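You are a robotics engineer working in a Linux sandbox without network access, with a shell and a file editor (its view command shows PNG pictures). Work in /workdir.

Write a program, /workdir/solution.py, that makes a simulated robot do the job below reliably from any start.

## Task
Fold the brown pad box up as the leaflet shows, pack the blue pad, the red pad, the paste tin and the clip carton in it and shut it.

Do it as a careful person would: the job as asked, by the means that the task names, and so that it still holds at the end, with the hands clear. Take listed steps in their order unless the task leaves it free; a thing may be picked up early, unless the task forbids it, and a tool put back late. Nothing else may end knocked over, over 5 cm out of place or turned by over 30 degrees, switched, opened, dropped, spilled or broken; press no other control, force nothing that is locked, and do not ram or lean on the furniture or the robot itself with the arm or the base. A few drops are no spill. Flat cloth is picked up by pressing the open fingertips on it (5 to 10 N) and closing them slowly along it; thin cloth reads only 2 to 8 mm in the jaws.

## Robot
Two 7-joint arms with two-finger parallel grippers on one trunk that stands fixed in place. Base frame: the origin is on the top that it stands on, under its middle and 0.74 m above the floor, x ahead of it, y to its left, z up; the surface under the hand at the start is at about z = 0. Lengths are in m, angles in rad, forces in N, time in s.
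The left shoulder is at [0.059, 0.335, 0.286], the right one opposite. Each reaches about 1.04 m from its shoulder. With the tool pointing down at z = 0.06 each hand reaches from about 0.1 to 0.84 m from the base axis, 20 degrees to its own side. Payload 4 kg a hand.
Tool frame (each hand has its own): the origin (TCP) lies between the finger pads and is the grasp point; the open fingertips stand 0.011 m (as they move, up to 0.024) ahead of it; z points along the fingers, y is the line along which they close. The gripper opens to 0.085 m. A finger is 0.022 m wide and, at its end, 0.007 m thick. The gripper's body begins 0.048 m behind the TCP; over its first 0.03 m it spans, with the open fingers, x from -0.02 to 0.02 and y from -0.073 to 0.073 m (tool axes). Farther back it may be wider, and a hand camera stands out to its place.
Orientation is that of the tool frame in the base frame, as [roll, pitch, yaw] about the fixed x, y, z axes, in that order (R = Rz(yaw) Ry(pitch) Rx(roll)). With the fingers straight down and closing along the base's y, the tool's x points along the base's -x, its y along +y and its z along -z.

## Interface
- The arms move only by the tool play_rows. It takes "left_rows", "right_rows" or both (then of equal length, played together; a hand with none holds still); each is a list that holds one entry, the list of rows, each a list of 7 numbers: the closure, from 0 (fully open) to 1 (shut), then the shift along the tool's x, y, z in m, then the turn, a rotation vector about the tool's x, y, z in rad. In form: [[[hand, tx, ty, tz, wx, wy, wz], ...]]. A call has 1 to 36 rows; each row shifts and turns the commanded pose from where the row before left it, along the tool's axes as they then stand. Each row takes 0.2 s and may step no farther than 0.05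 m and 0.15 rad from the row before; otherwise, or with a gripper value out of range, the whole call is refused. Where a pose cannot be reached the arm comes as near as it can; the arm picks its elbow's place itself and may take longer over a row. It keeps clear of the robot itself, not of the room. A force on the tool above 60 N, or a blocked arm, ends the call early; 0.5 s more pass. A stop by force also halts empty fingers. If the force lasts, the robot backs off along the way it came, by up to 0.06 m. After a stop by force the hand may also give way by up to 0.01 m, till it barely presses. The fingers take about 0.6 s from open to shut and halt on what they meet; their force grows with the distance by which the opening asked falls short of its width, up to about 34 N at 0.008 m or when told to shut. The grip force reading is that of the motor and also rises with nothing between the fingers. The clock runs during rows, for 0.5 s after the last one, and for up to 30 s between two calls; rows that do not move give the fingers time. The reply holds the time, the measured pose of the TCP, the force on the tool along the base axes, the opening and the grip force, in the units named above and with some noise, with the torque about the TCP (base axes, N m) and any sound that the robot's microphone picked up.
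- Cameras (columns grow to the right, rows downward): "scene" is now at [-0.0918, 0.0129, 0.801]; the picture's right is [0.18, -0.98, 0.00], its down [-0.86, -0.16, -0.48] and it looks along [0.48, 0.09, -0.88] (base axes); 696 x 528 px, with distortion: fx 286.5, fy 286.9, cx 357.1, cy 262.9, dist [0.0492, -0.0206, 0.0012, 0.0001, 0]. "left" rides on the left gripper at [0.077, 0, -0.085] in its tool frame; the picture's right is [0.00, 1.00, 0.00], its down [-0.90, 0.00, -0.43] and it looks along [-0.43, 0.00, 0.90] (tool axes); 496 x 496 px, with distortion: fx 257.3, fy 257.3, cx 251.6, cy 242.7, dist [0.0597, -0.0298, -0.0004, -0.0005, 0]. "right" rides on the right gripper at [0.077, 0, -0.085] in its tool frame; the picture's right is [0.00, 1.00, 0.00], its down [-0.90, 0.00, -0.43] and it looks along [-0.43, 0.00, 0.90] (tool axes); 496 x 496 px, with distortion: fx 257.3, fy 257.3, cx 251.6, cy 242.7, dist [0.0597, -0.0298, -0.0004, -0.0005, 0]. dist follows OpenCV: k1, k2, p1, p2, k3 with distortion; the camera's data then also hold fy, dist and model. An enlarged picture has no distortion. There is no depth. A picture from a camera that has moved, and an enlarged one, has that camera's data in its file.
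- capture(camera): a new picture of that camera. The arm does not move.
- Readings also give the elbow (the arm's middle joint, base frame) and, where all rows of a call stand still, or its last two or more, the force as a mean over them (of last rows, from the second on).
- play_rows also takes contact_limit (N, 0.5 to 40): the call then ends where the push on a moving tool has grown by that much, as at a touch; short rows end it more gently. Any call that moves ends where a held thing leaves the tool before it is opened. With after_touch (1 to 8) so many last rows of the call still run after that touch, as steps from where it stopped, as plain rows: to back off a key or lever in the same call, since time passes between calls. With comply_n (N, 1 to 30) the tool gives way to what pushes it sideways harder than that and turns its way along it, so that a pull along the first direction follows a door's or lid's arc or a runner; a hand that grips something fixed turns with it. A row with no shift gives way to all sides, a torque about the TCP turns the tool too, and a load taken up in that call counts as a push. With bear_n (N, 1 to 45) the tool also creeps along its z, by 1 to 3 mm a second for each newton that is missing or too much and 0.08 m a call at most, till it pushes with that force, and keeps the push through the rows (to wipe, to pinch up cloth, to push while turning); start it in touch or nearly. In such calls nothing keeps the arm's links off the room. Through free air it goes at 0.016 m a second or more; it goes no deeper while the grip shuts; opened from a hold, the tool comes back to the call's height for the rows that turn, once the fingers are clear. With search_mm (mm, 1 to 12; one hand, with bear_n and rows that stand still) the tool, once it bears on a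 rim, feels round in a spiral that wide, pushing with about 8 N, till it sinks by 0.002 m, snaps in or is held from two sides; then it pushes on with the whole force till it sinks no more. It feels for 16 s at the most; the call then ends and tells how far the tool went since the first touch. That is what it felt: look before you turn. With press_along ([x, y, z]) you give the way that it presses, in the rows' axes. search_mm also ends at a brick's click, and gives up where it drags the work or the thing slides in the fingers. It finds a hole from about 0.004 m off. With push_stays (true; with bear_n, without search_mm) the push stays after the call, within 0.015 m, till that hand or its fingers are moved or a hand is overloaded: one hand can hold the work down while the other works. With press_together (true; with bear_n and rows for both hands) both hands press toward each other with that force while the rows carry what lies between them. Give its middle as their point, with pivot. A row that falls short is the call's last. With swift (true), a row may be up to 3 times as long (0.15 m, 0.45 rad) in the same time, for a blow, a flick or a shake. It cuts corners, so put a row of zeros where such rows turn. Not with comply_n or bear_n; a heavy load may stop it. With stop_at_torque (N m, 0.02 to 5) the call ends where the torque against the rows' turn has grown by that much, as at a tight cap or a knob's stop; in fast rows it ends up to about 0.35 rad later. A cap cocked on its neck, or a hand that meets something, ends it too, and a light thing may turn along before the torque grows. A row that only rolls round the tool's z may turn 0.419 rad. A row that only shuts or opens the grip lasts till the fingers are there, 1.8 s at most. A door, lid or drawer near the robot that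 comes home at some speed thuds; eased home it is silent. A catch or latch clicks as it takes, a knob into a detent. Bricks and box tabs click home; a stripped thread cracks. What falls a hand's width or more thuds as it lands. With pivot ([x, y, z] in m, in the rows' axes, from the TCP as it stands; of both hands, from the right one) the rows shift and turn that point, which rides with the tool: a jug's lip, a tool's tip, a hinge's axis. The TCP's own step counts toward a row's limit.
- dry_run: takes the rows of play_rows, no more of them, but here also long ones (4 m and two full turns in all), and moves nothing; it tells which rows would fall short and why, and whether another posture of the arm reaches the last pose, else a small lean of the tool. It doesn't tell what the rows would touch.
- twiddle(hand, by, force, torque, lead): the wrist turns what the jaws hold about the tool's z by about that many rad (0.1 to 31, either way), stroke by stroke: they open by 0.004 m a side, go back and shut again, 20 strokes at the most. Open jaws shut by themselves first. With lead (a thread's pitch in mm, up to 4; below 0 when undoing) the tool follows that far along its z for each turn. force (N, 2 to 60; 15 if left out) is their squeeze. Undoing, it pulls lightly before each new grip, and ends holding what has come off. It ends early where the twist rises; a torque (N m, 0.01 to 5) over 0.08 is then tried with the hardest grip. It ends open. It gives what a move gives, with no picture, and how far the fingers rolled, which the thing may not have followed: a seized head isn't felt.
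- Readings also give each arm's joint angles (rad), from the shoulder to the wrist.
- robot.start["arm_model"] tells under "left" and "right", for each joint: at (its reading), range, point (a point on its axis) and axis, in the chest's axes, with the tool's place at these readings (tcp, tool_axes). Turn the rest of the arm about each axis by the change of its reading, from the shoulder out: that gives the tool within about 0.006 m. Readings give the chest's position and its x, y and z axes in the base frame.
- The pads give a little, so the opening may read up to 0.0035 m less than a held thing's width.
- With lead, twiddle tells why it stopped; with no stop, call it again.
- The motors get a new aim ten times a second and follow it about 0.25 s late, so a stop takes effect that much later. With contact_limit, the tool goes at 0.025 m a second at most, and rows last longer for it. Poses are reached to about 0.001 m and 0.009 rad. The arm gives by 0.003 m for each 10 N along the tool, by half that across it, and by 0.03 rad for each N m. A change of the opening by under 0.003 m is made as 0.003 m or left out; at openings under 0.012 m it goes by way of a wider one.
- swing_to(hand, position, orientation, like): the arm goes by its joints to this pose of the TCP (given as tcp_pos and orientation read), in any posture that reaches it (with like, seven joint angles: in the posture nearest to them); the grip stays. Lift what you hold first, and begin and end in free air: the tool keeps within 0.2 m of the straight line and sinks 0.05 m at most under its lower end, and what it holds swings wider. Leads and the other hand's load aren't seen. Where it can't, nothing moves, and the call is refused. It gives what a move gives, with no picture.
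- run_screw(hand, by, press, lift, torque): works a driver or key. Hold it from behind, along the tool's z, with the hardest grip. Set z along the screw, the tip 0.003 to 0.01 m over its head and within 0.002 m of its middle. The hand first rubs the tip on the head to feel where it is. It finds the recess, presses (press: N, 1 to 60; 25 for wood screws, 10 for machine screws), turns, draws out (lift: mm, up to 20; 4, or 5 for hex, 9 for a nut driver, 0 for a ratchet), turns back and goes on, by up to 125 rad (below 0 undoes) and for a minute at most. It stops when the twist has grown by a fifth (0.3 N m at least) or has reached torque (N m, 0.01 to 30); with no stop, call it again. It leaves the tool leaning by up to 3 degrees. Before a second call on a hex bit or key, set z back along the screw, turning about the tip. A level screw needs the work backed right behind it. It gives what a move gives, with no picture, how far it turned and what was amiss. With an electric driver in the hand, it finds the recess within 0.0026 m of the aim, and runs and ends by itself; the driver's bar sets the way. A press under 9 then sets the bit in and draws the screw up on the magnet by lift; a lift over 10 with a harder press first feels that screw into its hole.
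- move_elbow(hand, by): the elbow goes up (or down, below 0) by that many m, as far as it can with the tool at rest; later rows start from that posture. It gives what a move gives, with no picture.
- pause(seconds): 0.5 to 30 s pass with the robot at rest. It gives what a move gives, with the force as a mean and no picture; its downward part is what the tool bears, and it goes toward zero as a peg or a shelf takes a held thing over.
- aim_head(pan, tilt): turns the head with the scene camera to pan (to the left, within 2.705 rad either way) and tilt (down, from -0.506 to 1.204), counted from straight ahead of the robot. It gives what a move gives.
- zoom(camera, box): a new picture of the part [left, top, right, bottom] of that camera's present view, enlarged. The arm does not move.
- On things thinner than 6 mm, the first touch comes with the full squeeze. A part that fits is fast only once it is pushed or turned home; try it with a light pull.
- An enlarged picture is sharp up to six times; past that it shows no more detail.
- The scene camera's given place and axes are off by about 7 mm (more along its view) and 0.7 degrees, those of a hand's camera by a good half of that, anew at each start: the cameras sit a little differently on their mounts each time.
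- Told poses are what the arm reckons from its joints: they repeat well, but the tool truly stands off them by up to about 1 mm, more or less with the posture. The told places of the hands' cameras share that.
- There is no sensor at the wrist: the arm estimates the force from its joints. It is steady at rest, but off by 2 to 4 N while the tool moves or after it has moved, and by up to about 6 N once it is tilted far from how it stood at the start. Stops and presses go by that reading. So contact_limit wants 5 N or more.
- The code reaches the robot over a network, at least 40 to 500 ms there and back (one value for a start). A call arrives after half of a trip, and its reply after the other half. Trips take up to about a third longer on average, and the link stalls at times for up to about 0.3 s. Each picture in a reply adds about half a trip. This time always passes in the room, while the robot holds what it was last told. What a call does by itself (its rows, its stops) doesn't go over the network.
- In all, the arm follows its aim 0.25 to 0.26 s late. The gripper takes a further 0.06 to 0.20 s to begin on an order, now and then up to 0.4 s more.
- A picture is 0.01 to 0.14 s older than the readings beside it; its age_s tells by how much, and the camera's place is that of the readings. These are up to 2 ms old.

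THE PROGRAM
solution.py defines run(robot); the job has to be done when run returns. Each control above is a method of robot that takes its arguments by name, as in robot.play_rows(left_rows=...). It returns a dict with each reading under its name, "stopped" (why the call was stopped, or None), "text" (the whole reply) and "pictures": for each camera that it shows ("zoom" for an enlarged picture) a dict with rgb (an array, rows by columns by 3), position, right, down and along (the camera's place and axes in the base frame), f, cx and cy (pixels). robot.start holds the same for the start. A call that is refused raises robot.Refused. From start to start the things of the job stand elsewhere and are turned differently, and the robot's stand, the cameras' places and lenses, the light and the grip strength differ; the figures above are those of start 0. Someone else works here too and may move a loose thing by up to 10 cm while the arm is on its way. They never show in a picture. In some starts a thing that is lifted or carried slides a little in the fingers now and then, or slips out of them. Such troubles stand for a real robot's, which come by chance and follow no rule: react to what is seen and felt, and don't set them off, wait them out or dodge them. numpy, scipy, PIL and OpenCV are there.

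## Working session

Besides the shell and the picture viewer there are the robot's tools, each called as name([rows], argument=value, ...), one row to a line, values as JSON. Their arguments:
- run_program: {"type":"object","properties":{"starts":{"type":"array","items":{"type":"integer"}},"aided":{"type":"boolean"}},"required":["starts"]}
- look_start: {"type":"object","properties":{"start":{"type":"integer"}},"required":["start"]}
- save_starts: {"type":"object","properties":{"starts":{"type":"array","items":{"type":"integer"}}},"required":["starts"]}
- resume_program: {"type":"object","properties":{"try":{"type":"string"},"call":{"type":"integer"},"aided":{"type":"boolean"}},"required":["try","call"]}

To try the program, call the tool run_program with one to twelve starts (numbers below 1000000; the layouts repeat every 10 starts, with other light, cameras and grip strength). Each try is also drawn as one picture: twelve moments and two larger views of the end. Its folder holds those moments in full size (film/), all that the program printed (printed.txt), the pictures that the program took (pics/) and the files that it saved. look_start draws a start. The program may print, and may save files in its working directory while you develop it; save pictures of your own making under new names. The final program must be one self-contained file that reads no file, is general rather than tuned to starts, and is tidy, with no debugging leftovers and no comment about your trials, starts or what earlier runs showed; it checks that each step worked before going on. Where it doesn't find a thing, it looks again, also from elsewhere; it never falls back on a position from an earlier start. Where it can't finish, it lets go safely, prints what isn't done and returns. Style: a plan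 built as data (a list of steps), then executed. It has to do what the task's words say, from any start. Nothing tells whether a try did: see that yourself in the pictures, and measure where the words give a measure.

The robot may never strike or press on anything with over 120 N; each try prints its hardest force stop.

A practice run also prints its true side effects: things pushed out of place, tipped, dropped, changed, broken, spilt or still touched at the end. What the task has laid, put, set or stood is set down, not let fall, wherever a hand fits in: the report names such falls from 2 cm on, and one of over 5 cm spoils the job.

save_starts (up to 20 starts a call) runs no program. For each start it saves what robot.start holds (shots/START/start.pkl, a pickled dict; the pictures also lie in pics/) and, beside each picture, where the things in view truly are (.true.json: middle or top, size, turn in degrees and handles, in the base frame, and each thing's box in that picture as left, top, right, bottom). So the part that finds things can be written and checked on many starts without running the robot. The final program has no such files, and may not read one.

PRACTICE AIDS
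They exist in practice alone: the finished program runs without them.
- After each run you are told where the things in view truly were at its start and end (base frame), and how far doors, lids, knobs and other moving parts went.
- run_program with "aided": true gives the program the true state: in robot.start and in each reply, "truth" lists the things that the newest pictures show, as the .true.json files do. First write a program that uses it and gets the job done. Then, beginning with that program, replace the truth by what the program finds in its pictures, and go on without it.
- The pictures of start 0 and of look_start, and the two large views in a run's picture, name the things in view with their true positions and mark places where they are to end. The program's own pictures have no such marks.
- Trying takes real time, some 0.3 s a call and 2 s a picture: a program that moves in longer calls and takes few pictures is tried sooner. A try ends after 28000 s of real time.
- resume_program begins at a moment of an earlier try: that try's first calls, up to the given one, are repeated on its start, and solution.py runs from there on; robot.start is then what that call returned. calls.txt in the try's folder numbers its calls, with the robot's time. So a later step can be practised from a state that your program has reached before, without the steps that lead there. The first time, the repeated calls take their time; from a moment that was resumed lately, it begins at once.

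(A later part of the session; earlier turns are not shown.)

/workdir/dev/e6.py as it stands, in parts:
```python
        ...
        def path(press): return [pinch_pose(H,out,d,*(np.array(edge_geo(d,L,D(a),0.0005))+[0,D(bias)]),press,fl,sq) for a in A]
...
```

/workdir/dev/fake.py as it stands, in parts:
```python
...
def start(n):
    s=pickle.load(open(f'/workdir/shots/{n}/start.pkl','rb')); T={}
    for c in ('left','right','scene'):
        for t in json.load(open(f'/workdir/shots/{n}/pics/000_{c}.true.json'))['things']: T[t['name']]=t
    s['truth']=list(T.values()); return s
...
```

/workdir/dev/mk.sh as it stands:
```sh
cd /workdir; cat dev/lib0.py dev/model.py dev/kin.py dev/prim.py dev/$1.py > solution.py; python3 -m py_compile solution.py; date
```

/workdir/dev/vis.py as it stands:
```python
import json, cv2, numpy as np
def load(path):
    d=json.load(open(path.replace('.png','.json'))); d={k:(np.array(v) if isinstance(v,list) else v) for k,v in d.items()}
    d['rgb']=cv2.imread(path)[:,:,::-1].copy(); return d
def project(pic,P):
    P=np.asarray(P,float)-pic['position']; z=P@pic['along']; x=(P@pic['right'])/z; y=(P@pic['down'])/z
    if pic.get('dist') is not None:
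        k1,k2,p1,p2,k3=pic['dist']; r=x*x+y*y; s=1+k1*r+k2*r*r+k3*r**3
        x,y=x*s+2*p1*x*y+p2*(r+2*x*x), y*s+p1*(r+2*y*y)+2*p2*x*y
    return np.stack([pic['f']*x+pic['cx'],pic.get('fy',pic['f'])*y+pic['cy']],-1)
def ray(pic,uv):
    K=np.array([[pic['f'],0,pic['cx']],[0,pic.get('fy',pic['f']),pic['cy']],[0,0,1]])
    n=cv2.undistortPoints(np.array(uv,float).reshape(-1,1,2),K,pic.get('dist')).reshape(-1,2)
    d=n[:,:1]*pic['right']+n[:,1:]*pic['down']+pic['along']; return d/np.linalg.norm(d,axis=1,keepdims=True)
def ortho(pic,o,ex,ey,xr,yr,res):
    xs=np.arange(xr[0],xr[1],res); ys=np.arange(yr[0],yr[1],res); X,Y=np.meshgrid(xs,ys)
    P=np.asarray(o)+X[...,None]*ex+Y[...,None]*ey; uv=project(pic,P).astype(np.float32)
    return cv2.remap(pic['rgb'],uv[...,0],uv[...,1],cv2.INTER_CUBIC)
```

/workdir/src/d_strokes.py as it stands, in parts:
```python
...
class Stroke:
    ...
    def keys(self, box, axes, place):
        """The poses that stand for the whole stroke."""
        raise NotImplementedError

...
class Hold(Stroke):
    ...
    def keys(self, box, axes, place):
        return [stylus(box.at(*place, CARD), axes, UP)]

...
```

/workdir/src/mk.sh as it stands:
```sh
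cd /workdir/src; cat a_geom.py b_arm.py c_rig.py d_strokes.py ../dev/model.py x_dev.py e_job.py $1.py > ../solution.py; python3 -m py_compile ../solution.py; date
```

View /workdir/start0/pics/000_scene.png

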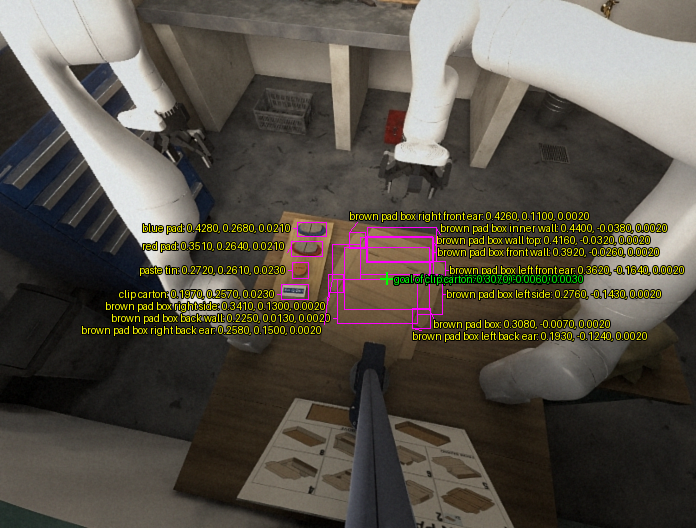

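```bash
cd /workdir; tail -40 runs/037_start0/calls.txt | cut -c1-140; tail -32 runs/037_start0/printed.txt | cut -c1-170; cd src; sh mk.sh m4
```

```text
357 634.6 s swing_to
358 641.2 s swing_to
359 643.3 s swing_to
360 647.1 s swing_to
361 649.0 s swing_to
362 650.8 s play_rows
363 652.4 s play_rows
364 653.7 s play_rows
365 655.7 s play_rows
366 657.6 s play_rows
367 659.6 s play_rows
368 661.5 s play_rows
369 663.5 s play_rows
370 667.0 s play_rows
371 669.3 s play_rows
372 670.9 s play_rows
373 672.2 s play_rows
374 673.5 s play_rows
375 674.7 s play_rows
376 675.8 s play_rows
377 676.9 s play_rows
378 678.0 s play_rows
379 679.2 s play_rows
380 680.8 s play_rows
381 681.9 s play_rows
382 682.8 s play_rows
383 684.8 s play_rows
384 685.9 s play_rows
385 687.0 s play_rows
386 687.9 s play_rows
387 689.7 s play_rows
388 691.6 s play_rows
389 702.4 s pause
390 713.1 s pause
391 723.8 s pause
392 725.1 s play_rows
393 729.6 s swing_to
394 730.5 s play_rows
395 733.7 s swing_to
396 733.9 s zoom
   refused swing_to it found no way there; nothing moved
    room [0.021 0.001] [ 1.534 -0.002  0.298  2.065  0.274  1.23   2.128] [1.415 0.148 0.149 1.982 0.137 1.086 1.96 ]
   refused swing_to it found no way there; nothing moved
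    room [0.021 0.014] [ 1.534 -0.002  0.298  2.065  0.274  1.23   2.128] [1.475 0.073 0.223 2.024 0.206 1.158 2.044]
  stop    B32 L4 T41 | lag [1 0 0] F [-1 -1  1] w0 | 0.395 -0.022 3 t0 #14 652s
  behind  B32 L4 T41 | lag [0 0 0] F [ 2  0 -1] w0 | 0.395 -0.022 3 t0 #15 654s
  phi60   B32 L8 T41 | lag [0 0 0] F [-2 -2  1] w0 | 0.395 -0.022 3 t0 #16 656s
  phi90   B81 L12 T41 | lag [1 0 0] F [-3 -1  0] w0 | 0.395 -0.022 3 t0 #17 658s
  phi120  B91 L29 T41 | lag [0 1 0] F [-2  0  1] w0 | 0.395 -0.022 3 t0 #18 660s
  phi140  B91 L49 T40 | lag [0 0 1] F [ 0 -1  3] w0 | 0.394 -0.022 3 t0 #19 662s
  phi152  B91 L60 T40 | lag [0 0 1] F [0 0 4] w0 | 0.394 -0.022 3 t0 #20 664s
  on tuck B90 L64 T51 | lag [0 0 0] F [-1  1  2] w0 | 0.394 -0.022 3 t0 #21 667s
  off lid B90 L64 T51 | lag [0 0 0] F [-2  0  0] w0 | 0.394 -0.022 3 t0 #22 669s
  backed  B91 L63 T51 | lag [-2  0  0] F [-5 -2  0] w0 | 0.394 -0.022 3 t0 #23 671s
  L64T70  B90 L65 T61 | lag [3 0 2] F [4 0 3] w0 | 0.394 -0.022 3 t0 #24 672s
  L65T85  B88 L67 T78 | lag [4 0 3] F [6 1 4] w0 | 0.394 -0.022 3 t0 #25 674s
  L66T100 B87 L68 T96 | lag [4 0 3] F [ 7 -1  2] w0 | 0.394 -0.022 3 t0 #26 675s
  L70T102 B87 L72 T102 | lag [5 0 3] F [6 0 3] w0 | 0.394 -0.022 3 t0 #27 676s
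  L74T102 B88 L76 T104 | lag [5 0 2] F [6 1 2] w0 | 0.394 -0.022 3 t0 #28 677s
  L78T100 B88 L79 T104 | lag [4 0 2] F [7 0 2] w0 | 0.394 -0.022 3 t0 #29 678s
  L80T96  B89 L79 T101 | lag [4 0 5] F [ 3 -1  9] w0 | 0.394 -0.022 3 t0 #30 679s
  let go  B89 L77 T96 | lag [ 0 -1  0] F [-2  0  0] w0 | 0.396 -0.022 3 t0 #31 681s
  up      B85 L52 T126 | lag [2 0 1] F [3 1 2] w0 | 0.397 -0.022 3 t0 #33 683s
  z0.012  B76 L43 T64 | lag [0 0 0] F [-1  0  1] w0 | 0.407 -0.021 3 t0 #34 685s
  z0.006  B76 L43 T64 | lag [0 0 0] F [-1  0  1] w0 | 0.407 -0.021 3 t0 #35 686s
  z0.000  B76 L43 T64 | lag [0 0 0] F [-1  0  0] w0 | 0.407 -0.021 3 t0 #36 687s
  z-0.003 B76 L43 T64 | lag [-1  0  0] F [-1  0  1] w0 | 0.407 -0.021 3 t0 #37 688s
  off     B63 L46 T64 | lag [0 0 0] F [ 2 -1  1] w0 | 0.407 -0.021 3 t0 #38 690s
  up      B63 L46 T64 | lag [1 0 0] F [-2 -1 -1] w0 | 0.407 -0.021 3 t0 #39 692s
  wait    B63 L46 T64 | lag [1 0 0] F [-2  0 -1] w0 | 0.407 -0.021 3 t0 #40 702s
  wait    B63 L46 T64 | lag [1 0 0] F [-2  0 -1] w0 | 0.407 -0.021 3 t0 #41 713s
  wait    B62 L46 T64 | lag [1 0 0] F [-2  0  0] w0 | 0.407 -0.021 3 t0 #42 724s
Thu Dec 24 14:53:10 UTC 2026
```

resume_program(try="037_start0", call=378, aided=true)

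```text
start 0: the program ran to its end; ended at 730 s after 18 calls; force stops 0; side effects: none; picture: runs/041_start0/film.png
truly, at the start (base frame, m): brown pad box middle [0.308, -0.007, 0.002], turned 77.0 degrees; blue pad middle [0.428, 0.268, 0.021], turned 95.0 degrees; brown pad box inside top [0.307, -0.006, 0.003], turned 77.0 degrees; red pad middle [0.351, 0.264, 0.021], turned 90.0 degrees; paste tin middle [0.272, 0.261, 0.023], turned 101.0 degrees; clip carton middle [0.197, 0.257, 0.023], turned 97.0 degrees; brown pad box front wall middle [0.392, -0.026, 0.002], turned to -0.0 degrees (shut 90.0, open 0.0); brown pad box wall top middle [0.416, -0.032, 0.002], turned to -0.0 degrees (shut 90.0, open 0.0); brown pad box inner wall middle [0.44, -0.038, 0.002], turned to -0.0 degrees (shut 90.0, open 0.0); brown pad box right front ear middle [0.426, 0.11, 0.002], turned to -0.0 degrees (shut 90.0, open 0.0); brown pad box left front ear middle [0.362, -0.164, 0.002], turned to -0.0 degrees (shut 90.0, open 0.0); brown pad box right side middle [0.341, 0.13, 0.002], turned to 0.0 degrees (shut 90.0, open 0.0); brown pad box back wall middle [0.225, 0.013, 0.002], turned to -0.0 degrees (shut 90.0, open 0.0); brown pad box left side middle [0.276, -0.143, 0.002], turned to 0.0 degrees (shut 90.0, open 0.0); brown pad box right back ear middle [0.258, 0.15, 0.002], turned to 0.0 degrees (shut 90.0, open 0.0); brown pad box left back ear middle [0.193, -0.124, 0.002], turned to 0.0 degrees (shut 90.0, open 0.0)
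truly, at the end (base frame, m): brown pad box middle [0.388, -0.022, 0.002], turned 93.0 degrees; brown pad box inside top [0.386, -0.022, 0.003], turned 93.0 degrees; paste tin middle [0.298, 0.251, 0.023], turned 112.0 degrees; beige shorts middle [0.222, -0.629, 0.036], its own corners (two of the hem, then the upper outer ends) [[0.272, -0.641, 0.001], [0.266, -0.524, 0.001], [0.156, -0.511, 0.004], [0.134, -0.66, 0.002]], the middle of its top edge [0.202, -0.553, 0.001], 17% lying open; pad kit board middle [0.31, 0.275, 0.006], turned 93.0 degrees; brown pad box left side middle [0.395, -0.142, 0.023], turned to 89.1 degrees (shut 90.0, open 0.0); brown pad box left lid wing middle [0.39, -0.135, 0.029], turned to 96.2 degrees (shut 90.0, open 0.0)
truly, parts that move: brown pad box front wall turns from 90 (shut) to 0 (open) degrees: -0 at the start, -0 to 89.4 on the way, 89.4 at the end; brown pad box wall top turns from 90 (shut) to 0 (open) degrees: -0 at the start, -0 to 81.1 on the way, 81.1 at the end; brown pad box inner wall turns from 90 (shut) to 0 (open) degrees: -0 at the start, -0 to 98.1 on the way, 97.8 at the end; brown pad box right front ear turns from 90 (shut) to 0 (open) degrees: -0 at the start, -0 to -0 on the way, -0 at the end; brown pad box left front ear turns from 90 (shut) to 0 (open) degrees: -0 at the start, -0 to -0 on the way, -0 at the end; brown pad box right side turns from 90 (shut) to 0 (open) degrees: 0 at the start, 0 to 89.1 on the way, 89.1 at the end; brown pad box back wall turns from 90 (shut) to 0 (open) degrees: -0 at the start, -0 to 90.6 on the way, 87.1 at the end; brown pad box left side turns from 90 (shut) to 0 (open) degrees: 0 at the start, 0 to 89.1 on the way, 89.1 at the end
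  start   B89 L78 T108 | lag [0 0 0] F [ 4 -1  3] w0 | 0.394 -0.022 3 t0 #3 677s
  relax   B89 L78 T108 | lag [-1  0  0] F [ 3 -1  3] w0 | 0.394 -0.022 3 t0 #4 679s
  over    B86 L84 T91 | lag [4 0 2] F [ 1 -1  5] w0 | 0.388 -0.022 3 t0 #5 681s
  away    B86 L84 T91 | lag [-4  0 -3] F [-1  0  0] w0 | 0.388 -0.022 3 t0 #6 682s
  z0.051  B86 L88 T90 | lag [5 0 2] F [ 0 -2  3] w0 | 0.388 -0.022 3 t0 #7 683s
  z0.046  B87 L91 T88 | lag [5 0 3] F [1 1 5] w0 | 0.388 -0.022 3 t0 #8 684s
  z0.043  B87 L93 T87 | lag [5 0 2] F [0 1 4] w0 | 0.388 -0.022 3 t0 #9 686s
  up      B87 L93 T86 | lag [3 0 1] F [ 1 -1  0] w0 | 0.388 -0.022 3 t0 #10 687s
  up      B87 L93 T86 | lag [3 1 0] F [ 0  0 -1] w0 | 0.388 -0.022 3 t0 #11 689s
  wait    B87 L93 T86 | lag [-4  0 -3] F [-2 -1  0] w0 | 0.388 -0.022 3 t0 #12 700s
  wait    B87 L93 T86 | lag [-4  0 -3] F [-2 -1  0] w0 | 0.388 -0.022 3 t0 #13 711s
  wait    B87 L93 T86 | lag [-4  0 -3] F [-1 -1  0] w0 | 0.388 -0.022 3 t0 #14 721s
```

```bash
cd /workdir; cat dev/mont.py; python3 - <<'E'
import sys; sys.path.insert(0,'dev')
import vis, cv2, numpy as np, json, pickle
tiles=[]
for n in range(10):
    p=vis.load(f'shots/{n}/pics/000_scene.png')
    im=vis.ortho(p,[0,0,0],np.array([0,-1.,0]),np.array([-1.,0,0]),(-0.55,0.55),(-0.6,0.25),0.0022)
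    im=np.clip((im/255.)**0.7*255,0,255).astype(np.uint8)
    cv2.putText(im,str(n),(5,25),0,0.9,(255,255,0),2)
    tiles.append(im)
    T={t['name']:t for t in json.load(open(f'shots/{n}/pics/000_scene.true.json'))['things']}
    s=pickle.load(open(f'shots/{n}/start.pkl','rb'))
    b=T['brown pad box']; k=T.get('pad kit board',{})
    print(n,b['centre'],b['yaw']-90,'board',k.get('centre'),k.get('yaw'),'sh',np.round(np.array(s['arm_model']['left']['point'][0]),3),np.round(np.array(s['arm_model']['right']['point'][0]),3), [x for x in T if 'box' not in x and x not in('blue pad','red pad','paste tin','clip carton','pad kit board')])
tiles+= [tiles[0]*0]*2
cv2.imwrite('dev/m.png',np.vstack([np.hstack(tiles[i:i+3]) for i in (0,3,6,9)])[:,:,::-1])
E
```

```text
import sys, cv2, numpy as np
# usage: mont.py out cols scale files...
out=sys.argv[1]; cols=int(sys.argv[2]); sc=float(sys.argv[3]); fs=sys.argv[4:]
ims=[]
for f in fs:
    im=cv2.imread(f); im=cv2.resize(im,None,fx=sc,fy=sc,interpolation=cv2.INTER_AREA if sc<1 else cv2.INTER_CUBIC)
    cv2.putText(im,f.split('/')[-1][:-4],(3,14),0,0.45,(0,255,255),1); ims.append(im)
H=max(i.shape[0] for i in ims); W=max(i.shape[1] for i in ims)
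rows=(len(ims)+cols-1)//cols
M=np.zeros((rows*H,cols*W,3),np.uint8)
for k,i in enumerate(ims): M[k//cols*H:k//cols*H+i.shape[0],k%cols*W:k%cols*W+i.shape[1]]=i
cv2.imwrite(out,M)
0 [0.308, -0.007, 0.002] -13.0 board None None sh [ 0.06   0.33  -0.128] [ 0.06  -0.33  -0.128] []
1 [0.333, -0.024, 0.002] -18.0 board [0.305, 0.282, 0.006] 89.0 sh [ 0.06   0.33  -0.128] [ 0.06  -0.33  -0.128] []
2 [0.294, -0.037, 0.002] -11.0 board None None sh [ 0.06   0.33  -0.128] [ 0.06  -0.33  -0.128] []
3 [0.077, -0.127, 0.002] -39.0 board [0.256, 0.027, 0.006] 49.0 sh [ 0.06   0.33  -0.128] [ 0.06  -0.33  -0.128] []
4 [0.264, -0.018, 0.002] 2.0 board [0.314, 0.244, 0.006] 87.0 sh [ 0.06   0.33  -0.128] [ 0.06  -0.33  -0.128] []
5 [0.047, -0.164, 0.002] -45.0 board [0.243, 0.028, 0.006] 39.0 sh [ 0.06   0.33  -0.128] [ 0.06  -0.33  -0.128] []
6 [0.272, -0.043, 0.002] 16.0 board None None sh [ 0.06   0.33  -0.128] [ 0.06  -0.33  -0.128] []
7 [0.021, -0.182, 0.002] -47.0 board [0.268, 0.035, 0.006] 48.0 sh [ 0.06   0.33  -0.128] [ 0.06  -0.33  -0.128] []
8 [0.072, -0.135, 0.002] -42.0 board [0.27, 0.05, 0.006] 50.0 sh [ 0.06   0.33  -0.128] [ 0.06  -0.33  -0.128] []
9 [0.305, -0.03, 0.002] -15.0 board [0.315, 0.253, 0.006] 97.0 sh [ 0.06   0.33  -0.128] [ 0.06  -0.33  -0.128] []
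```

View /workdir/dev/m.png

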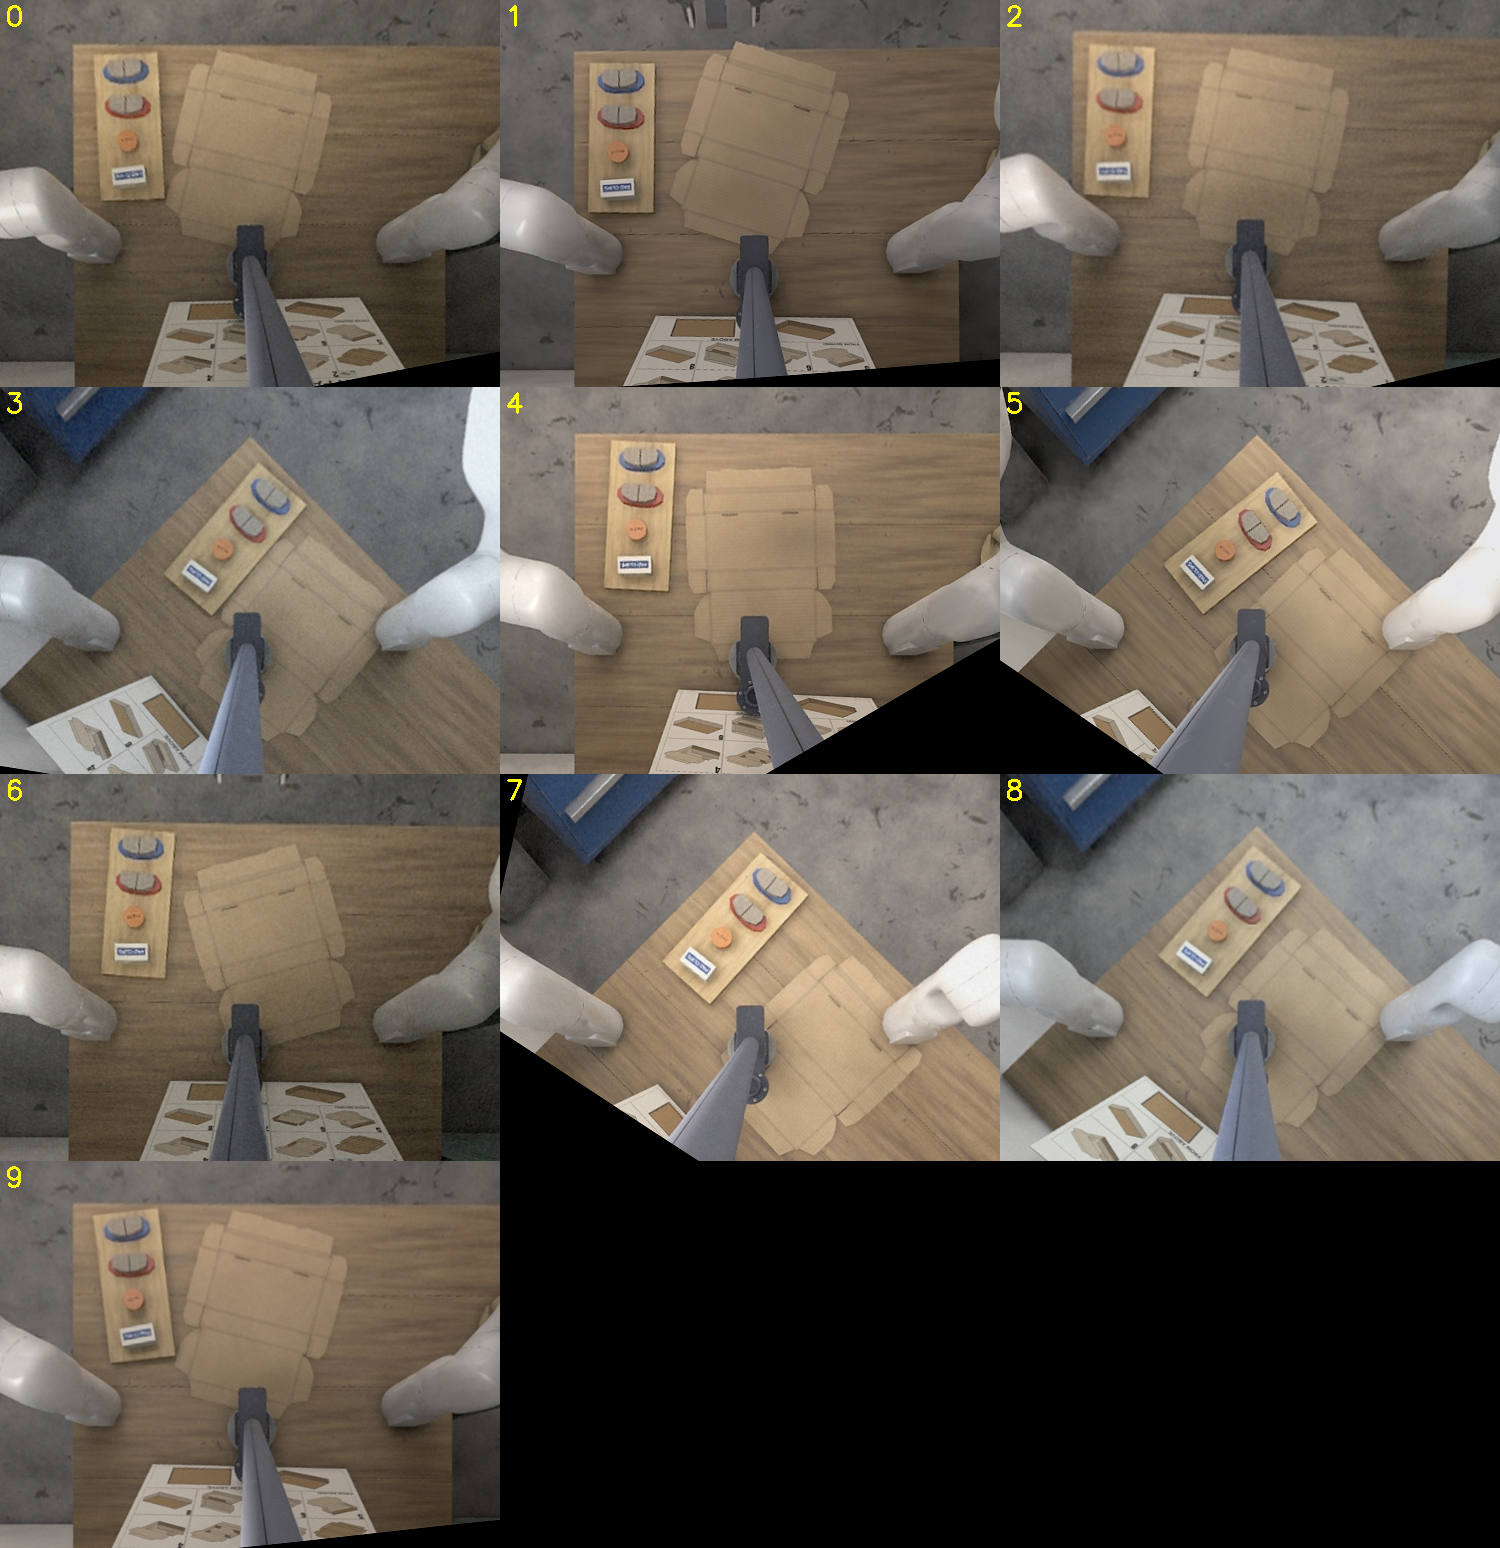

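```bash
cd /workdir; cat dev/maps.py; cat dev/t.py; cat dev/model.py | cut -c1-900; python3 - <<'E'
import pickle,json
s=pickle.load(open('/workdir/shots/7/start.pkl','rb'))
print(s.keys()); print(s['head pan, tilt'])
import glob
for n in (3,7):
  for c in ('scene','left','right'):
    print(n,c,[ (t['name'],t['centre'],t['size']) for t in json.load(open(f'/workdir/shots/{n}/pics/000_{c}.true.json'))['things'] if 'box' not in t['name']])
E
```

```text
import json,cv2,numpy as np,sys
sys.path.insert(0,'dev')
import vis
PAN=[[(-.064,-.119),(.064,-.119),(.064,.119),(-.064,.119)],[(.064,-.12),(.1075,-.12),(.1075,.12),(.064,.12)],[(.1075,-.116),(.1545,-.113),(.1545,.113),(.1075,.116)],[(-.064,-.119),(-.107,-.119),(-.107,.119),(-.064,.119)],[(-.107,-.1145),(-.2245,-.1145),(-.2245,.1145),(-.107,.1145)],[(-.2245,-.109),(-.259,-.098),(-.259,.098),(-.2245,.109)]]
for s in (1,-1):
    PAN+=[[(-.061,s*.119),(.061,s*.119),(.061,s*.161),(-.061,s*.161)],[(.061,s*.122),(.116,s*.122),(.116,s*.15),(.096,s*.1595),(.061,s*.1595)],[(-.061,s*.122),(-.1105,s*.122),(-.1105,s*.15),(-.09,s*.1595),(-.061,s*.1595)],[(-.112,s*.1145),(-.151,s*.1495),(-.204,s*.1495),(-.217,s*.1145)]]
S=500
def px(p): p=np.asarray(p,float); return np.stack([(0.5-p[...,1])*S,(0.55-p[...,0])*S],-1).round().astype(np.int32)
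def rect(t):
    a=np.deg2rad(t['yaw']); R=np.array([[np.cos(a),-np.sin(a)],[np.sin(a),np.cos(a)]]); w,h=t['size'][:2]
    return np.array([(-w,-h),(w,-h),(w,h),(-w,h)])/2@R.T+t['centre'][:2]
def draw(n):
    T={t['name']:t for t in json.load(open(f'shots/{n}/pics/000_scene.true.json'))['things']}
    im=np.full((550,550,3),255,np.uint8)
    if n%10 in (3,5,7,8): cv2.polylines(im,[px([(-0.1,0.585),(0.485,0),(-0.1,-0.585)])],False,(0,0,0),1)
    else: cv2.polylines(im,[px([(-0.5,0.39),(0.485,0.39),(0.485,-0.6)])],False,(0,0,0),1)
    t=T['brown pad box']; a=np.deg2rad(t['yaw']-90); R=np.array([[np.cos(a),-np.sin(a)],[np.sin(a),np.cos(a)]])
    for p in PAN: cv2.polylines(im,[px(np.array(p)@R.T+t['centre'][:2])],True,(30,90,160),1)
    for k,t in T.items():
        if 'size' in t and 'centre' in t and 'pad box' not in k: cv2.polylines(im,[px(rect(t))],True,(200,80,0),1); 
    for c,r in (((0,0),.045),((.06,.335),.046),((.06,-.335),.046)): cv2.circle(im,tuple(px(c).tolist()),int(r*S),(0,0,200),2)
    for c in ((.06,.335),(.06,-.335)): cv2.circle(im,tuple(px(c).tolist()),int(.23*S),(180,180,255),1)
    cv2.putText(im,str(n),(10,25),0,0.8,(0,0,0),2); return im
if __name__=='__main__':
    ims=[draw(n) for n in (3,5,7,0,6,1)]
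    cv2.imwrite('dev/m.png',np.vstack([np.hstack(ims[:3]),np.hstack(ims[3:])]))
    for n in range(10):
        T={t['name']:t for t in json.load(open(f'shots/{n}/pics/000_scene.true.json'))['things']}
        print(n,[(k,t.get('centre'),t.get('size'),t.get('yaw')) for k,t in T.items() if 'pad box' not in k and k not in ('blue pad','red pad','paste tin','clip carton')])
import sys; sys.path.insert(0,'dev')
from vis import *
ims=[]
for s in (3,5,7,8,4,1):
    pic=load(f'shots/{s}/pics/000_scene.png')
    res=0.003
    # image: up = +x, left = +y
    im=ortho(pic,[0,0,0],np.array([0,-1,0.]),np.array([-1,0,0.]),(-0.6,0.9),(-0.6,0.75),res)
    im=np.clip((im/255.)**0.7*255,0,255).astype(np.uint8)[:,:,::-1].copy()
    px=lambda x,y:(int((-y+0.6)/res),int((-x+0.6)/res))
    for x in np.arange(-0.7,0.61,0.1):
        for y in np.arange(-0.9,0.61,0.1): cv2.circle(im,px(x,y),1,(0,255,255),-1)
    for c,r in (((0,0),0.05),((0.06,-0.33),0.046),((0.06,0.33),0.046),((0.06,-0.33),0.243)): cv2.circle(im,px(*c),int(r/res),(0,0,255),1)
    cv2.putText(im,str(s),(5,20),0,0.7,(0,255,0),2); ims.append(im)
cv2.imwrite('dev/m.png',np.vstack([np.hstack(ims[:3]),np.hstack(ims[3:])]))
MODEL={'left': {'at': [0.08046, 0.43145, -0.59795, 1.61705, 0.25813, 1.17321, 2.40437], 'range': [[-3.05433, 3.05433], [-2.19911, 2.19911], [-3.05433, 3.05433], [0.03491, 2.53073], [-3.05433, 3.05433], [-2.04204, 2.04204], [-3.05433, 3.05433]], 'point': [[0.06, 0.33, -0.1283], [0.0604, 0.3354, 0.0], [0.1486, 0.3346, 0.1911], [0.2327, 0.3226, 0.3837], [0.3714, 0.1885, 0.3045], [0.4436, 0.1228, 0.2635], [0.4435, 0.1227, 0.096]], 'axis': [[0.0, 0.0, -1.0], [0.0804, 0.9968, 0.0], [0.4169, -0.0336, 0.9084], [0.5761, 0.7827, -0.2354], [0.683, -0.6192, -0.3873], [0.6716, 0.7409, -0.0001], [-0.0001, -0.0001, -1.0]], 'slides':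 [False, False, False, False, False, False, False], 'tcp': [0.4434, 0.1226, -0.046], 'tool_axes': [[-1.0, -0.0009, 0.0001], [-0.0009, 1.0, -0.0001], [-0.0001, -0.0001, -1.0]]}, 'right': {'at': [0.55152, 0.66445, 1.14179, 1.4378, -0.60301, 1.42035, -2.54609], 'range': [[-3.05
dict_keys(['stopped', 'text', 't', 'left_tcp_pos', 'left_orientation', 'left_contact_force', 'left_moment', 'left_gripper_width', 'left_grip_force', 'left_joint angles', 'left_elbow', 'right_tcp_pos', 'right_orientation', 'right_contact_force', 'right_moment', 'right_gripper_width', 'right_grip_force', 'right_joint angles', 'right_elbow', 'chest position', 'chest axes', 'head pan, tilt', 'pictures', 'arm_model'])
[-0.571, 1.192]
3 scene [('blue pad', [0.344, -0.049, 0.021], [0.098, 0.045, 0.018]), ('red pad', [0.286, 0.001, 0.021], [0.098, 0.045, 0.018]), ('paste tin', [0.226, 0.053, 0.023], [0.044, 0.044, 0.022]), ('clip carton', [0.169, 0.102, 0.023], [0.07, 0.036, 0.022]), ('pad kit board', [0.256, 0.027, 0.006], [0.14, 0.32, 0.012])]
3 left [('blue pad', [0.344, -0.049, 0.021], [0.098, 0.045, 0.018]), ('red pad', [0.286, 0.001, 0.021], [0.098, 0.045, 0.018]), ('paste tin', [0.226, 0.053, 0.023], [0.044, 0.044, 0.022]), ('clip carton', [0.169, 0.102, 0.023], [0.07, 0.036, 0.022]), ('pad kit board', [0.256, 0.027, 0.006], [0.14, 0.32, 0.012])]
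3 right [('blue pad', [0.344, -0.049, 0.021], [0.098, 0.045, 0.018]), ('red pad', [0.286, 0.001, 0.021], [0.098, 0.045, 0.018]), ('paste tin', [0.226, 0.053, 0.023], [0.044, 0.044, 0.022]), ('clip carton', [0.169, 0.102, 0.023], [0.07, 0.036, 0.022]), ('pad kit board', [0.256, 0.027, 0.006], [0.14, 0.32, 0.012])]
7 scene [('blue pad', [0.354, -0.043, 0.021], [0.098, 0.045, 0.018]), ('red pad', [0.297, 0.009, 0.021], [0.098, 0.045, 0.018]), ('paste tin', [0.238, 0.062, 0.023], [0.044, 0.044, 0.022]), ('clip carton', [0.183, 0.113, 0.023], [0.07, 0.036, 0.022]), ('pad kit board', [0.268, 0.035, 0.006], [0.14, 0.32, 0.012])]
7 left [('blue pad', [0.354, -0.043, 0.021], [0.098, 0.045, 0.018]), ('red pad', [0.297, 0.009, 0.021], [0.098, 0.045, 0.018]), ('paste tin', [0.238, 0.062, 0.023], [0.044, 0.044, 0.022]), ('clip carton', [0.183, 0.113, 0.023], [0.07, 0.036, 0.022]), ('pad kit board', [0.268, 0.035, 0.006], [0.14, 0.32, 0.012])]
7 right [('blue pad', [0.354, -0.043, 0.021], [0.098, 0.045, 0.018]), ('red pad', [0.297, 0.009, 0.021], [0.098, 0.045, 0.018]), ('paste tin', [0.238, 0.062, 0.023], [0.044, 0.044, 0.022]), ('clip carton', [0.183, 0.113, 0.023], [0.07, 0.036, 0.022]), ('pad kit board', [0.268, 0.035, 0.006], [0.14, 0.32, 0.012])]
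```

View /workdir/shots/7/pics/000_scene.png

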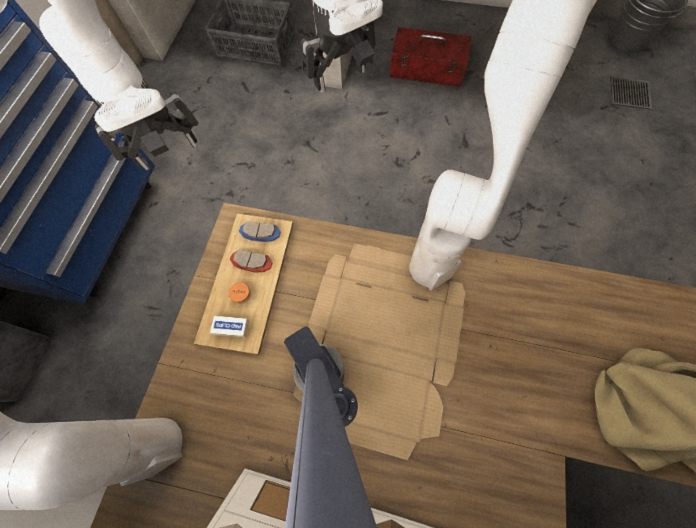

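```bash
cd /workdir; cat runs/014_start7/printed.txt | cut -c1-200 | head -40; ls runs/014_start7 runs/014_start7/pics; python3 - <<'E'
import sys; sys.path.insert(0,'dev')
import vis, cv2, numpy as np
ims=[]
for s in (7,5,4,0):
    pic=vis.load(f'shots/{s}/pics/000_scene.png')
    res=0.003
    im=vis.ortho(pic,[0,0,0],np.array([0,-1,0.]),np.array([-1,0,0.]),(-0.6,1.2),(-0.6,0.9),res)
    im=np.clip((im/255.)**0.7*255,0,255).astype(np.uint8)[:,:,::-1].copy()
    px=lambda x,y:(int((-y+0.6)/res),int((-x+0.6)/res))
    for x in np.arange(-0.9,0.61,0.1):
        for y in np.arange(-1.2,0.61,0.1): cv2.circle(im,px(x,y),1,(0,255,255),-1)
    for c,r in (((0,0),0.048),((0.06,-0.33),0.046),((0.06,0.33),0.046)): cv2.circle(im,px(*c),int(r/res),(0,0,255),1)
    cv2.putText(im,str(s),(5,20),0,0.7,(0,255,0),2); ims.append(im)
cv2.imwrite('dev/m.png',np.vstack([np.hstack(ims[:2]),np.hstack(ims[2:])]))
E
```

```text
swing left q [ 1.41  0.84 -0.08  1.17  0.04  1.16 -2.23] room 0.003 lim 0.57 miss 0.0000
  refused it found no way there; nothing moved
  refused it found no way there; nothing moved
  refused it found no way there; nothing moved
  refused it found no way there; nothing moved
  refused it found no way there; nothing moved
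mast probes
swing left q [ 1.    0.41 -0.21  2.06  0.13  0.68  1.84] room -0.001 lim 0.39 miss 0.0000
  got [ 1.01  0.4  -0.2   2.07  0.13  0.68  1.84] None t 4.8
left hand would fall short: row 13, 14, 15, 16, 17, 18, 19, 20, 21, 22, 23, 24, 25, 26, 27, 28, 29, 30, 31 (row 13: the arm would meet the robot's body; short by 0.01 m and 0.0 rad; no clear posture r
every row is in reach
left hand would fall short: row 24, 25, 26, 27, 28, 29, 30, 31, 32, 33, 34, 35, 36 (row 24: the arm would meet the robot's body; short by 0.007 m and 0.0 rad; no clear posture reaches the last pose fr
swing left q [ 1.23  0.56 -0.22  1.77  0.12  0.81 -0.68] room 0.054 lim 0.68 miss 0.0000
  got [ 1.23  0.56 -0.22  1.77  0.13  0.8  -0.69] None t 14.4
down left p[ 0.1328 -0.1184  0.0112] dp(mm)[-2.3 -1.8  6.9] dR 0.009 F[-5.   2.1 14.2] w 0.0867 [0.022, -0.182, 0.002] 43.0 0 right_front_ear=0 inner_wall=-0 wall_top=-0 right_side=0 front_wall=0 righ
pried left p[ 0.1282 -0.1257  0.0267] dp(mm)[ 2.6 -0.3  6.4] dR 0.012 F[ 1.6  4.4 14.4] w 0.0725 [0.022, -0.184, 0.002] 43.0 0 right_front_ear=0 inner_wall=-0 wall_top=-0 right_side=29 front_wall=0 ri
off left p[ 0.1258 -0.1255  0.1322] dp(mm)[-0.2 -0.4  0.5] dR 0.006 F[-0.4  0.7  0. ] w 0.0853 [0.019, -0.186, 0.002] 43.0 0 right_front_ear=0 inner_wall=-0 wall_top=-0 right_side=10 front_wall=0 righ
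swing left q [ 1.55  0.76 -0.06  1.38  0.05  1.   -2.37] room 0.001 lim 0.61 miss 0.0000
  got [ 1.56  0.76 -0.04  1.38  0.04  1.   -2.36] None t 28.5
press left p[ 0.0527 -0.2232  0.0138] dp(mm)[-0.4 -0.6  2.8] dR 0.005 F[-0.5  0.5  6.4] w 0.0855 [0.019, -0.186, 0.002] 43.0 0 right_front_ear=0 inner_wall=-0 wall_top=0 right_side=10 front_wall=-0 ri
drag left p[ 0.0465 -0.2164  0.0136] dp(mm)[ 1.6 -2.6  2.6] dR 0.007 F[ 2.  -2.2  4.6] w 0.0860 [0.016, -0.183, 0.002] 43.0 0 right_front_ear=0 inner_wall=0 wall_top=0 right_side=10 front_wall=-0 righ
drag left p[ 0.0379 -0.2074  0.0135] dp(mm)[ 1.2 -2.4  2.5] dR 0.011 F[ 1.6 -1.3  5.1] w 0.0860 [0.012, -0.178, 0.002] 43.0 0 right_front_ear=0 inner_wall=0 wall_top=0 right_side=10 front_wall=-0 righ
drag left p[ 0.03   -0.1987  0.0136] dp(mm)[ 1.5 -2.5  2.6] dR 0.009 F[ 0.4 -2.6  5.1] w 0.0860 [0.006, -0.172, 0.002] 43.0 0 right_front_ear=0 inner_wall=0 wall_top=0 right_side=10 front_wall=-0 righ
drag left p[ 0.0217 -0.1897  0.0136] dp(mm)[ 1.3 -2.2  2.6] dR 0.009 F[ 1.3 -1.9  4.5] w 0.0860 [0.0, -0.166, 0.002] 43.0 0 right_front_ear=0 inner_wall=0 wall_top=0 right_side=10 front_wall=-0 right_
drag left p[ 0.0138 -0.1805  0.0136] dp(mm)[ 1.6 -1.8  2.6] dR 0.009 F[ 0.2 -2.8  5.4] w 0.0860 [-0.005, -0.16, 0.002] 43.0 0 right_front_ear=0 inner_wall=0 wall_top=0 right_side=10 front_wall=0 right
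end left p[ 0.0117 -0.1782  0.1111] dp(mm)[-0.5  0.5  0.1] dR 0.003 F[-0.1 -0.5 -2.3] w 0.0853 [-0.005, -0.16, 0.002] 43.0 0 right_front_ear=0 inner_wall=0 wall_top=0 right_side=10 front_wall=-0 right
runs/014_start7:
calls.txt
film
film.png
pics
printed.txt
solution.py

runs/014_start7/pics:
000_left.json
000_left.png
000_right.json
000_right.png
000_scene.json
000_scene.png
017_scene.json
017_scene.png
029_scene.json
029_scene.png
030_zoom.json
030_zoom.png
```

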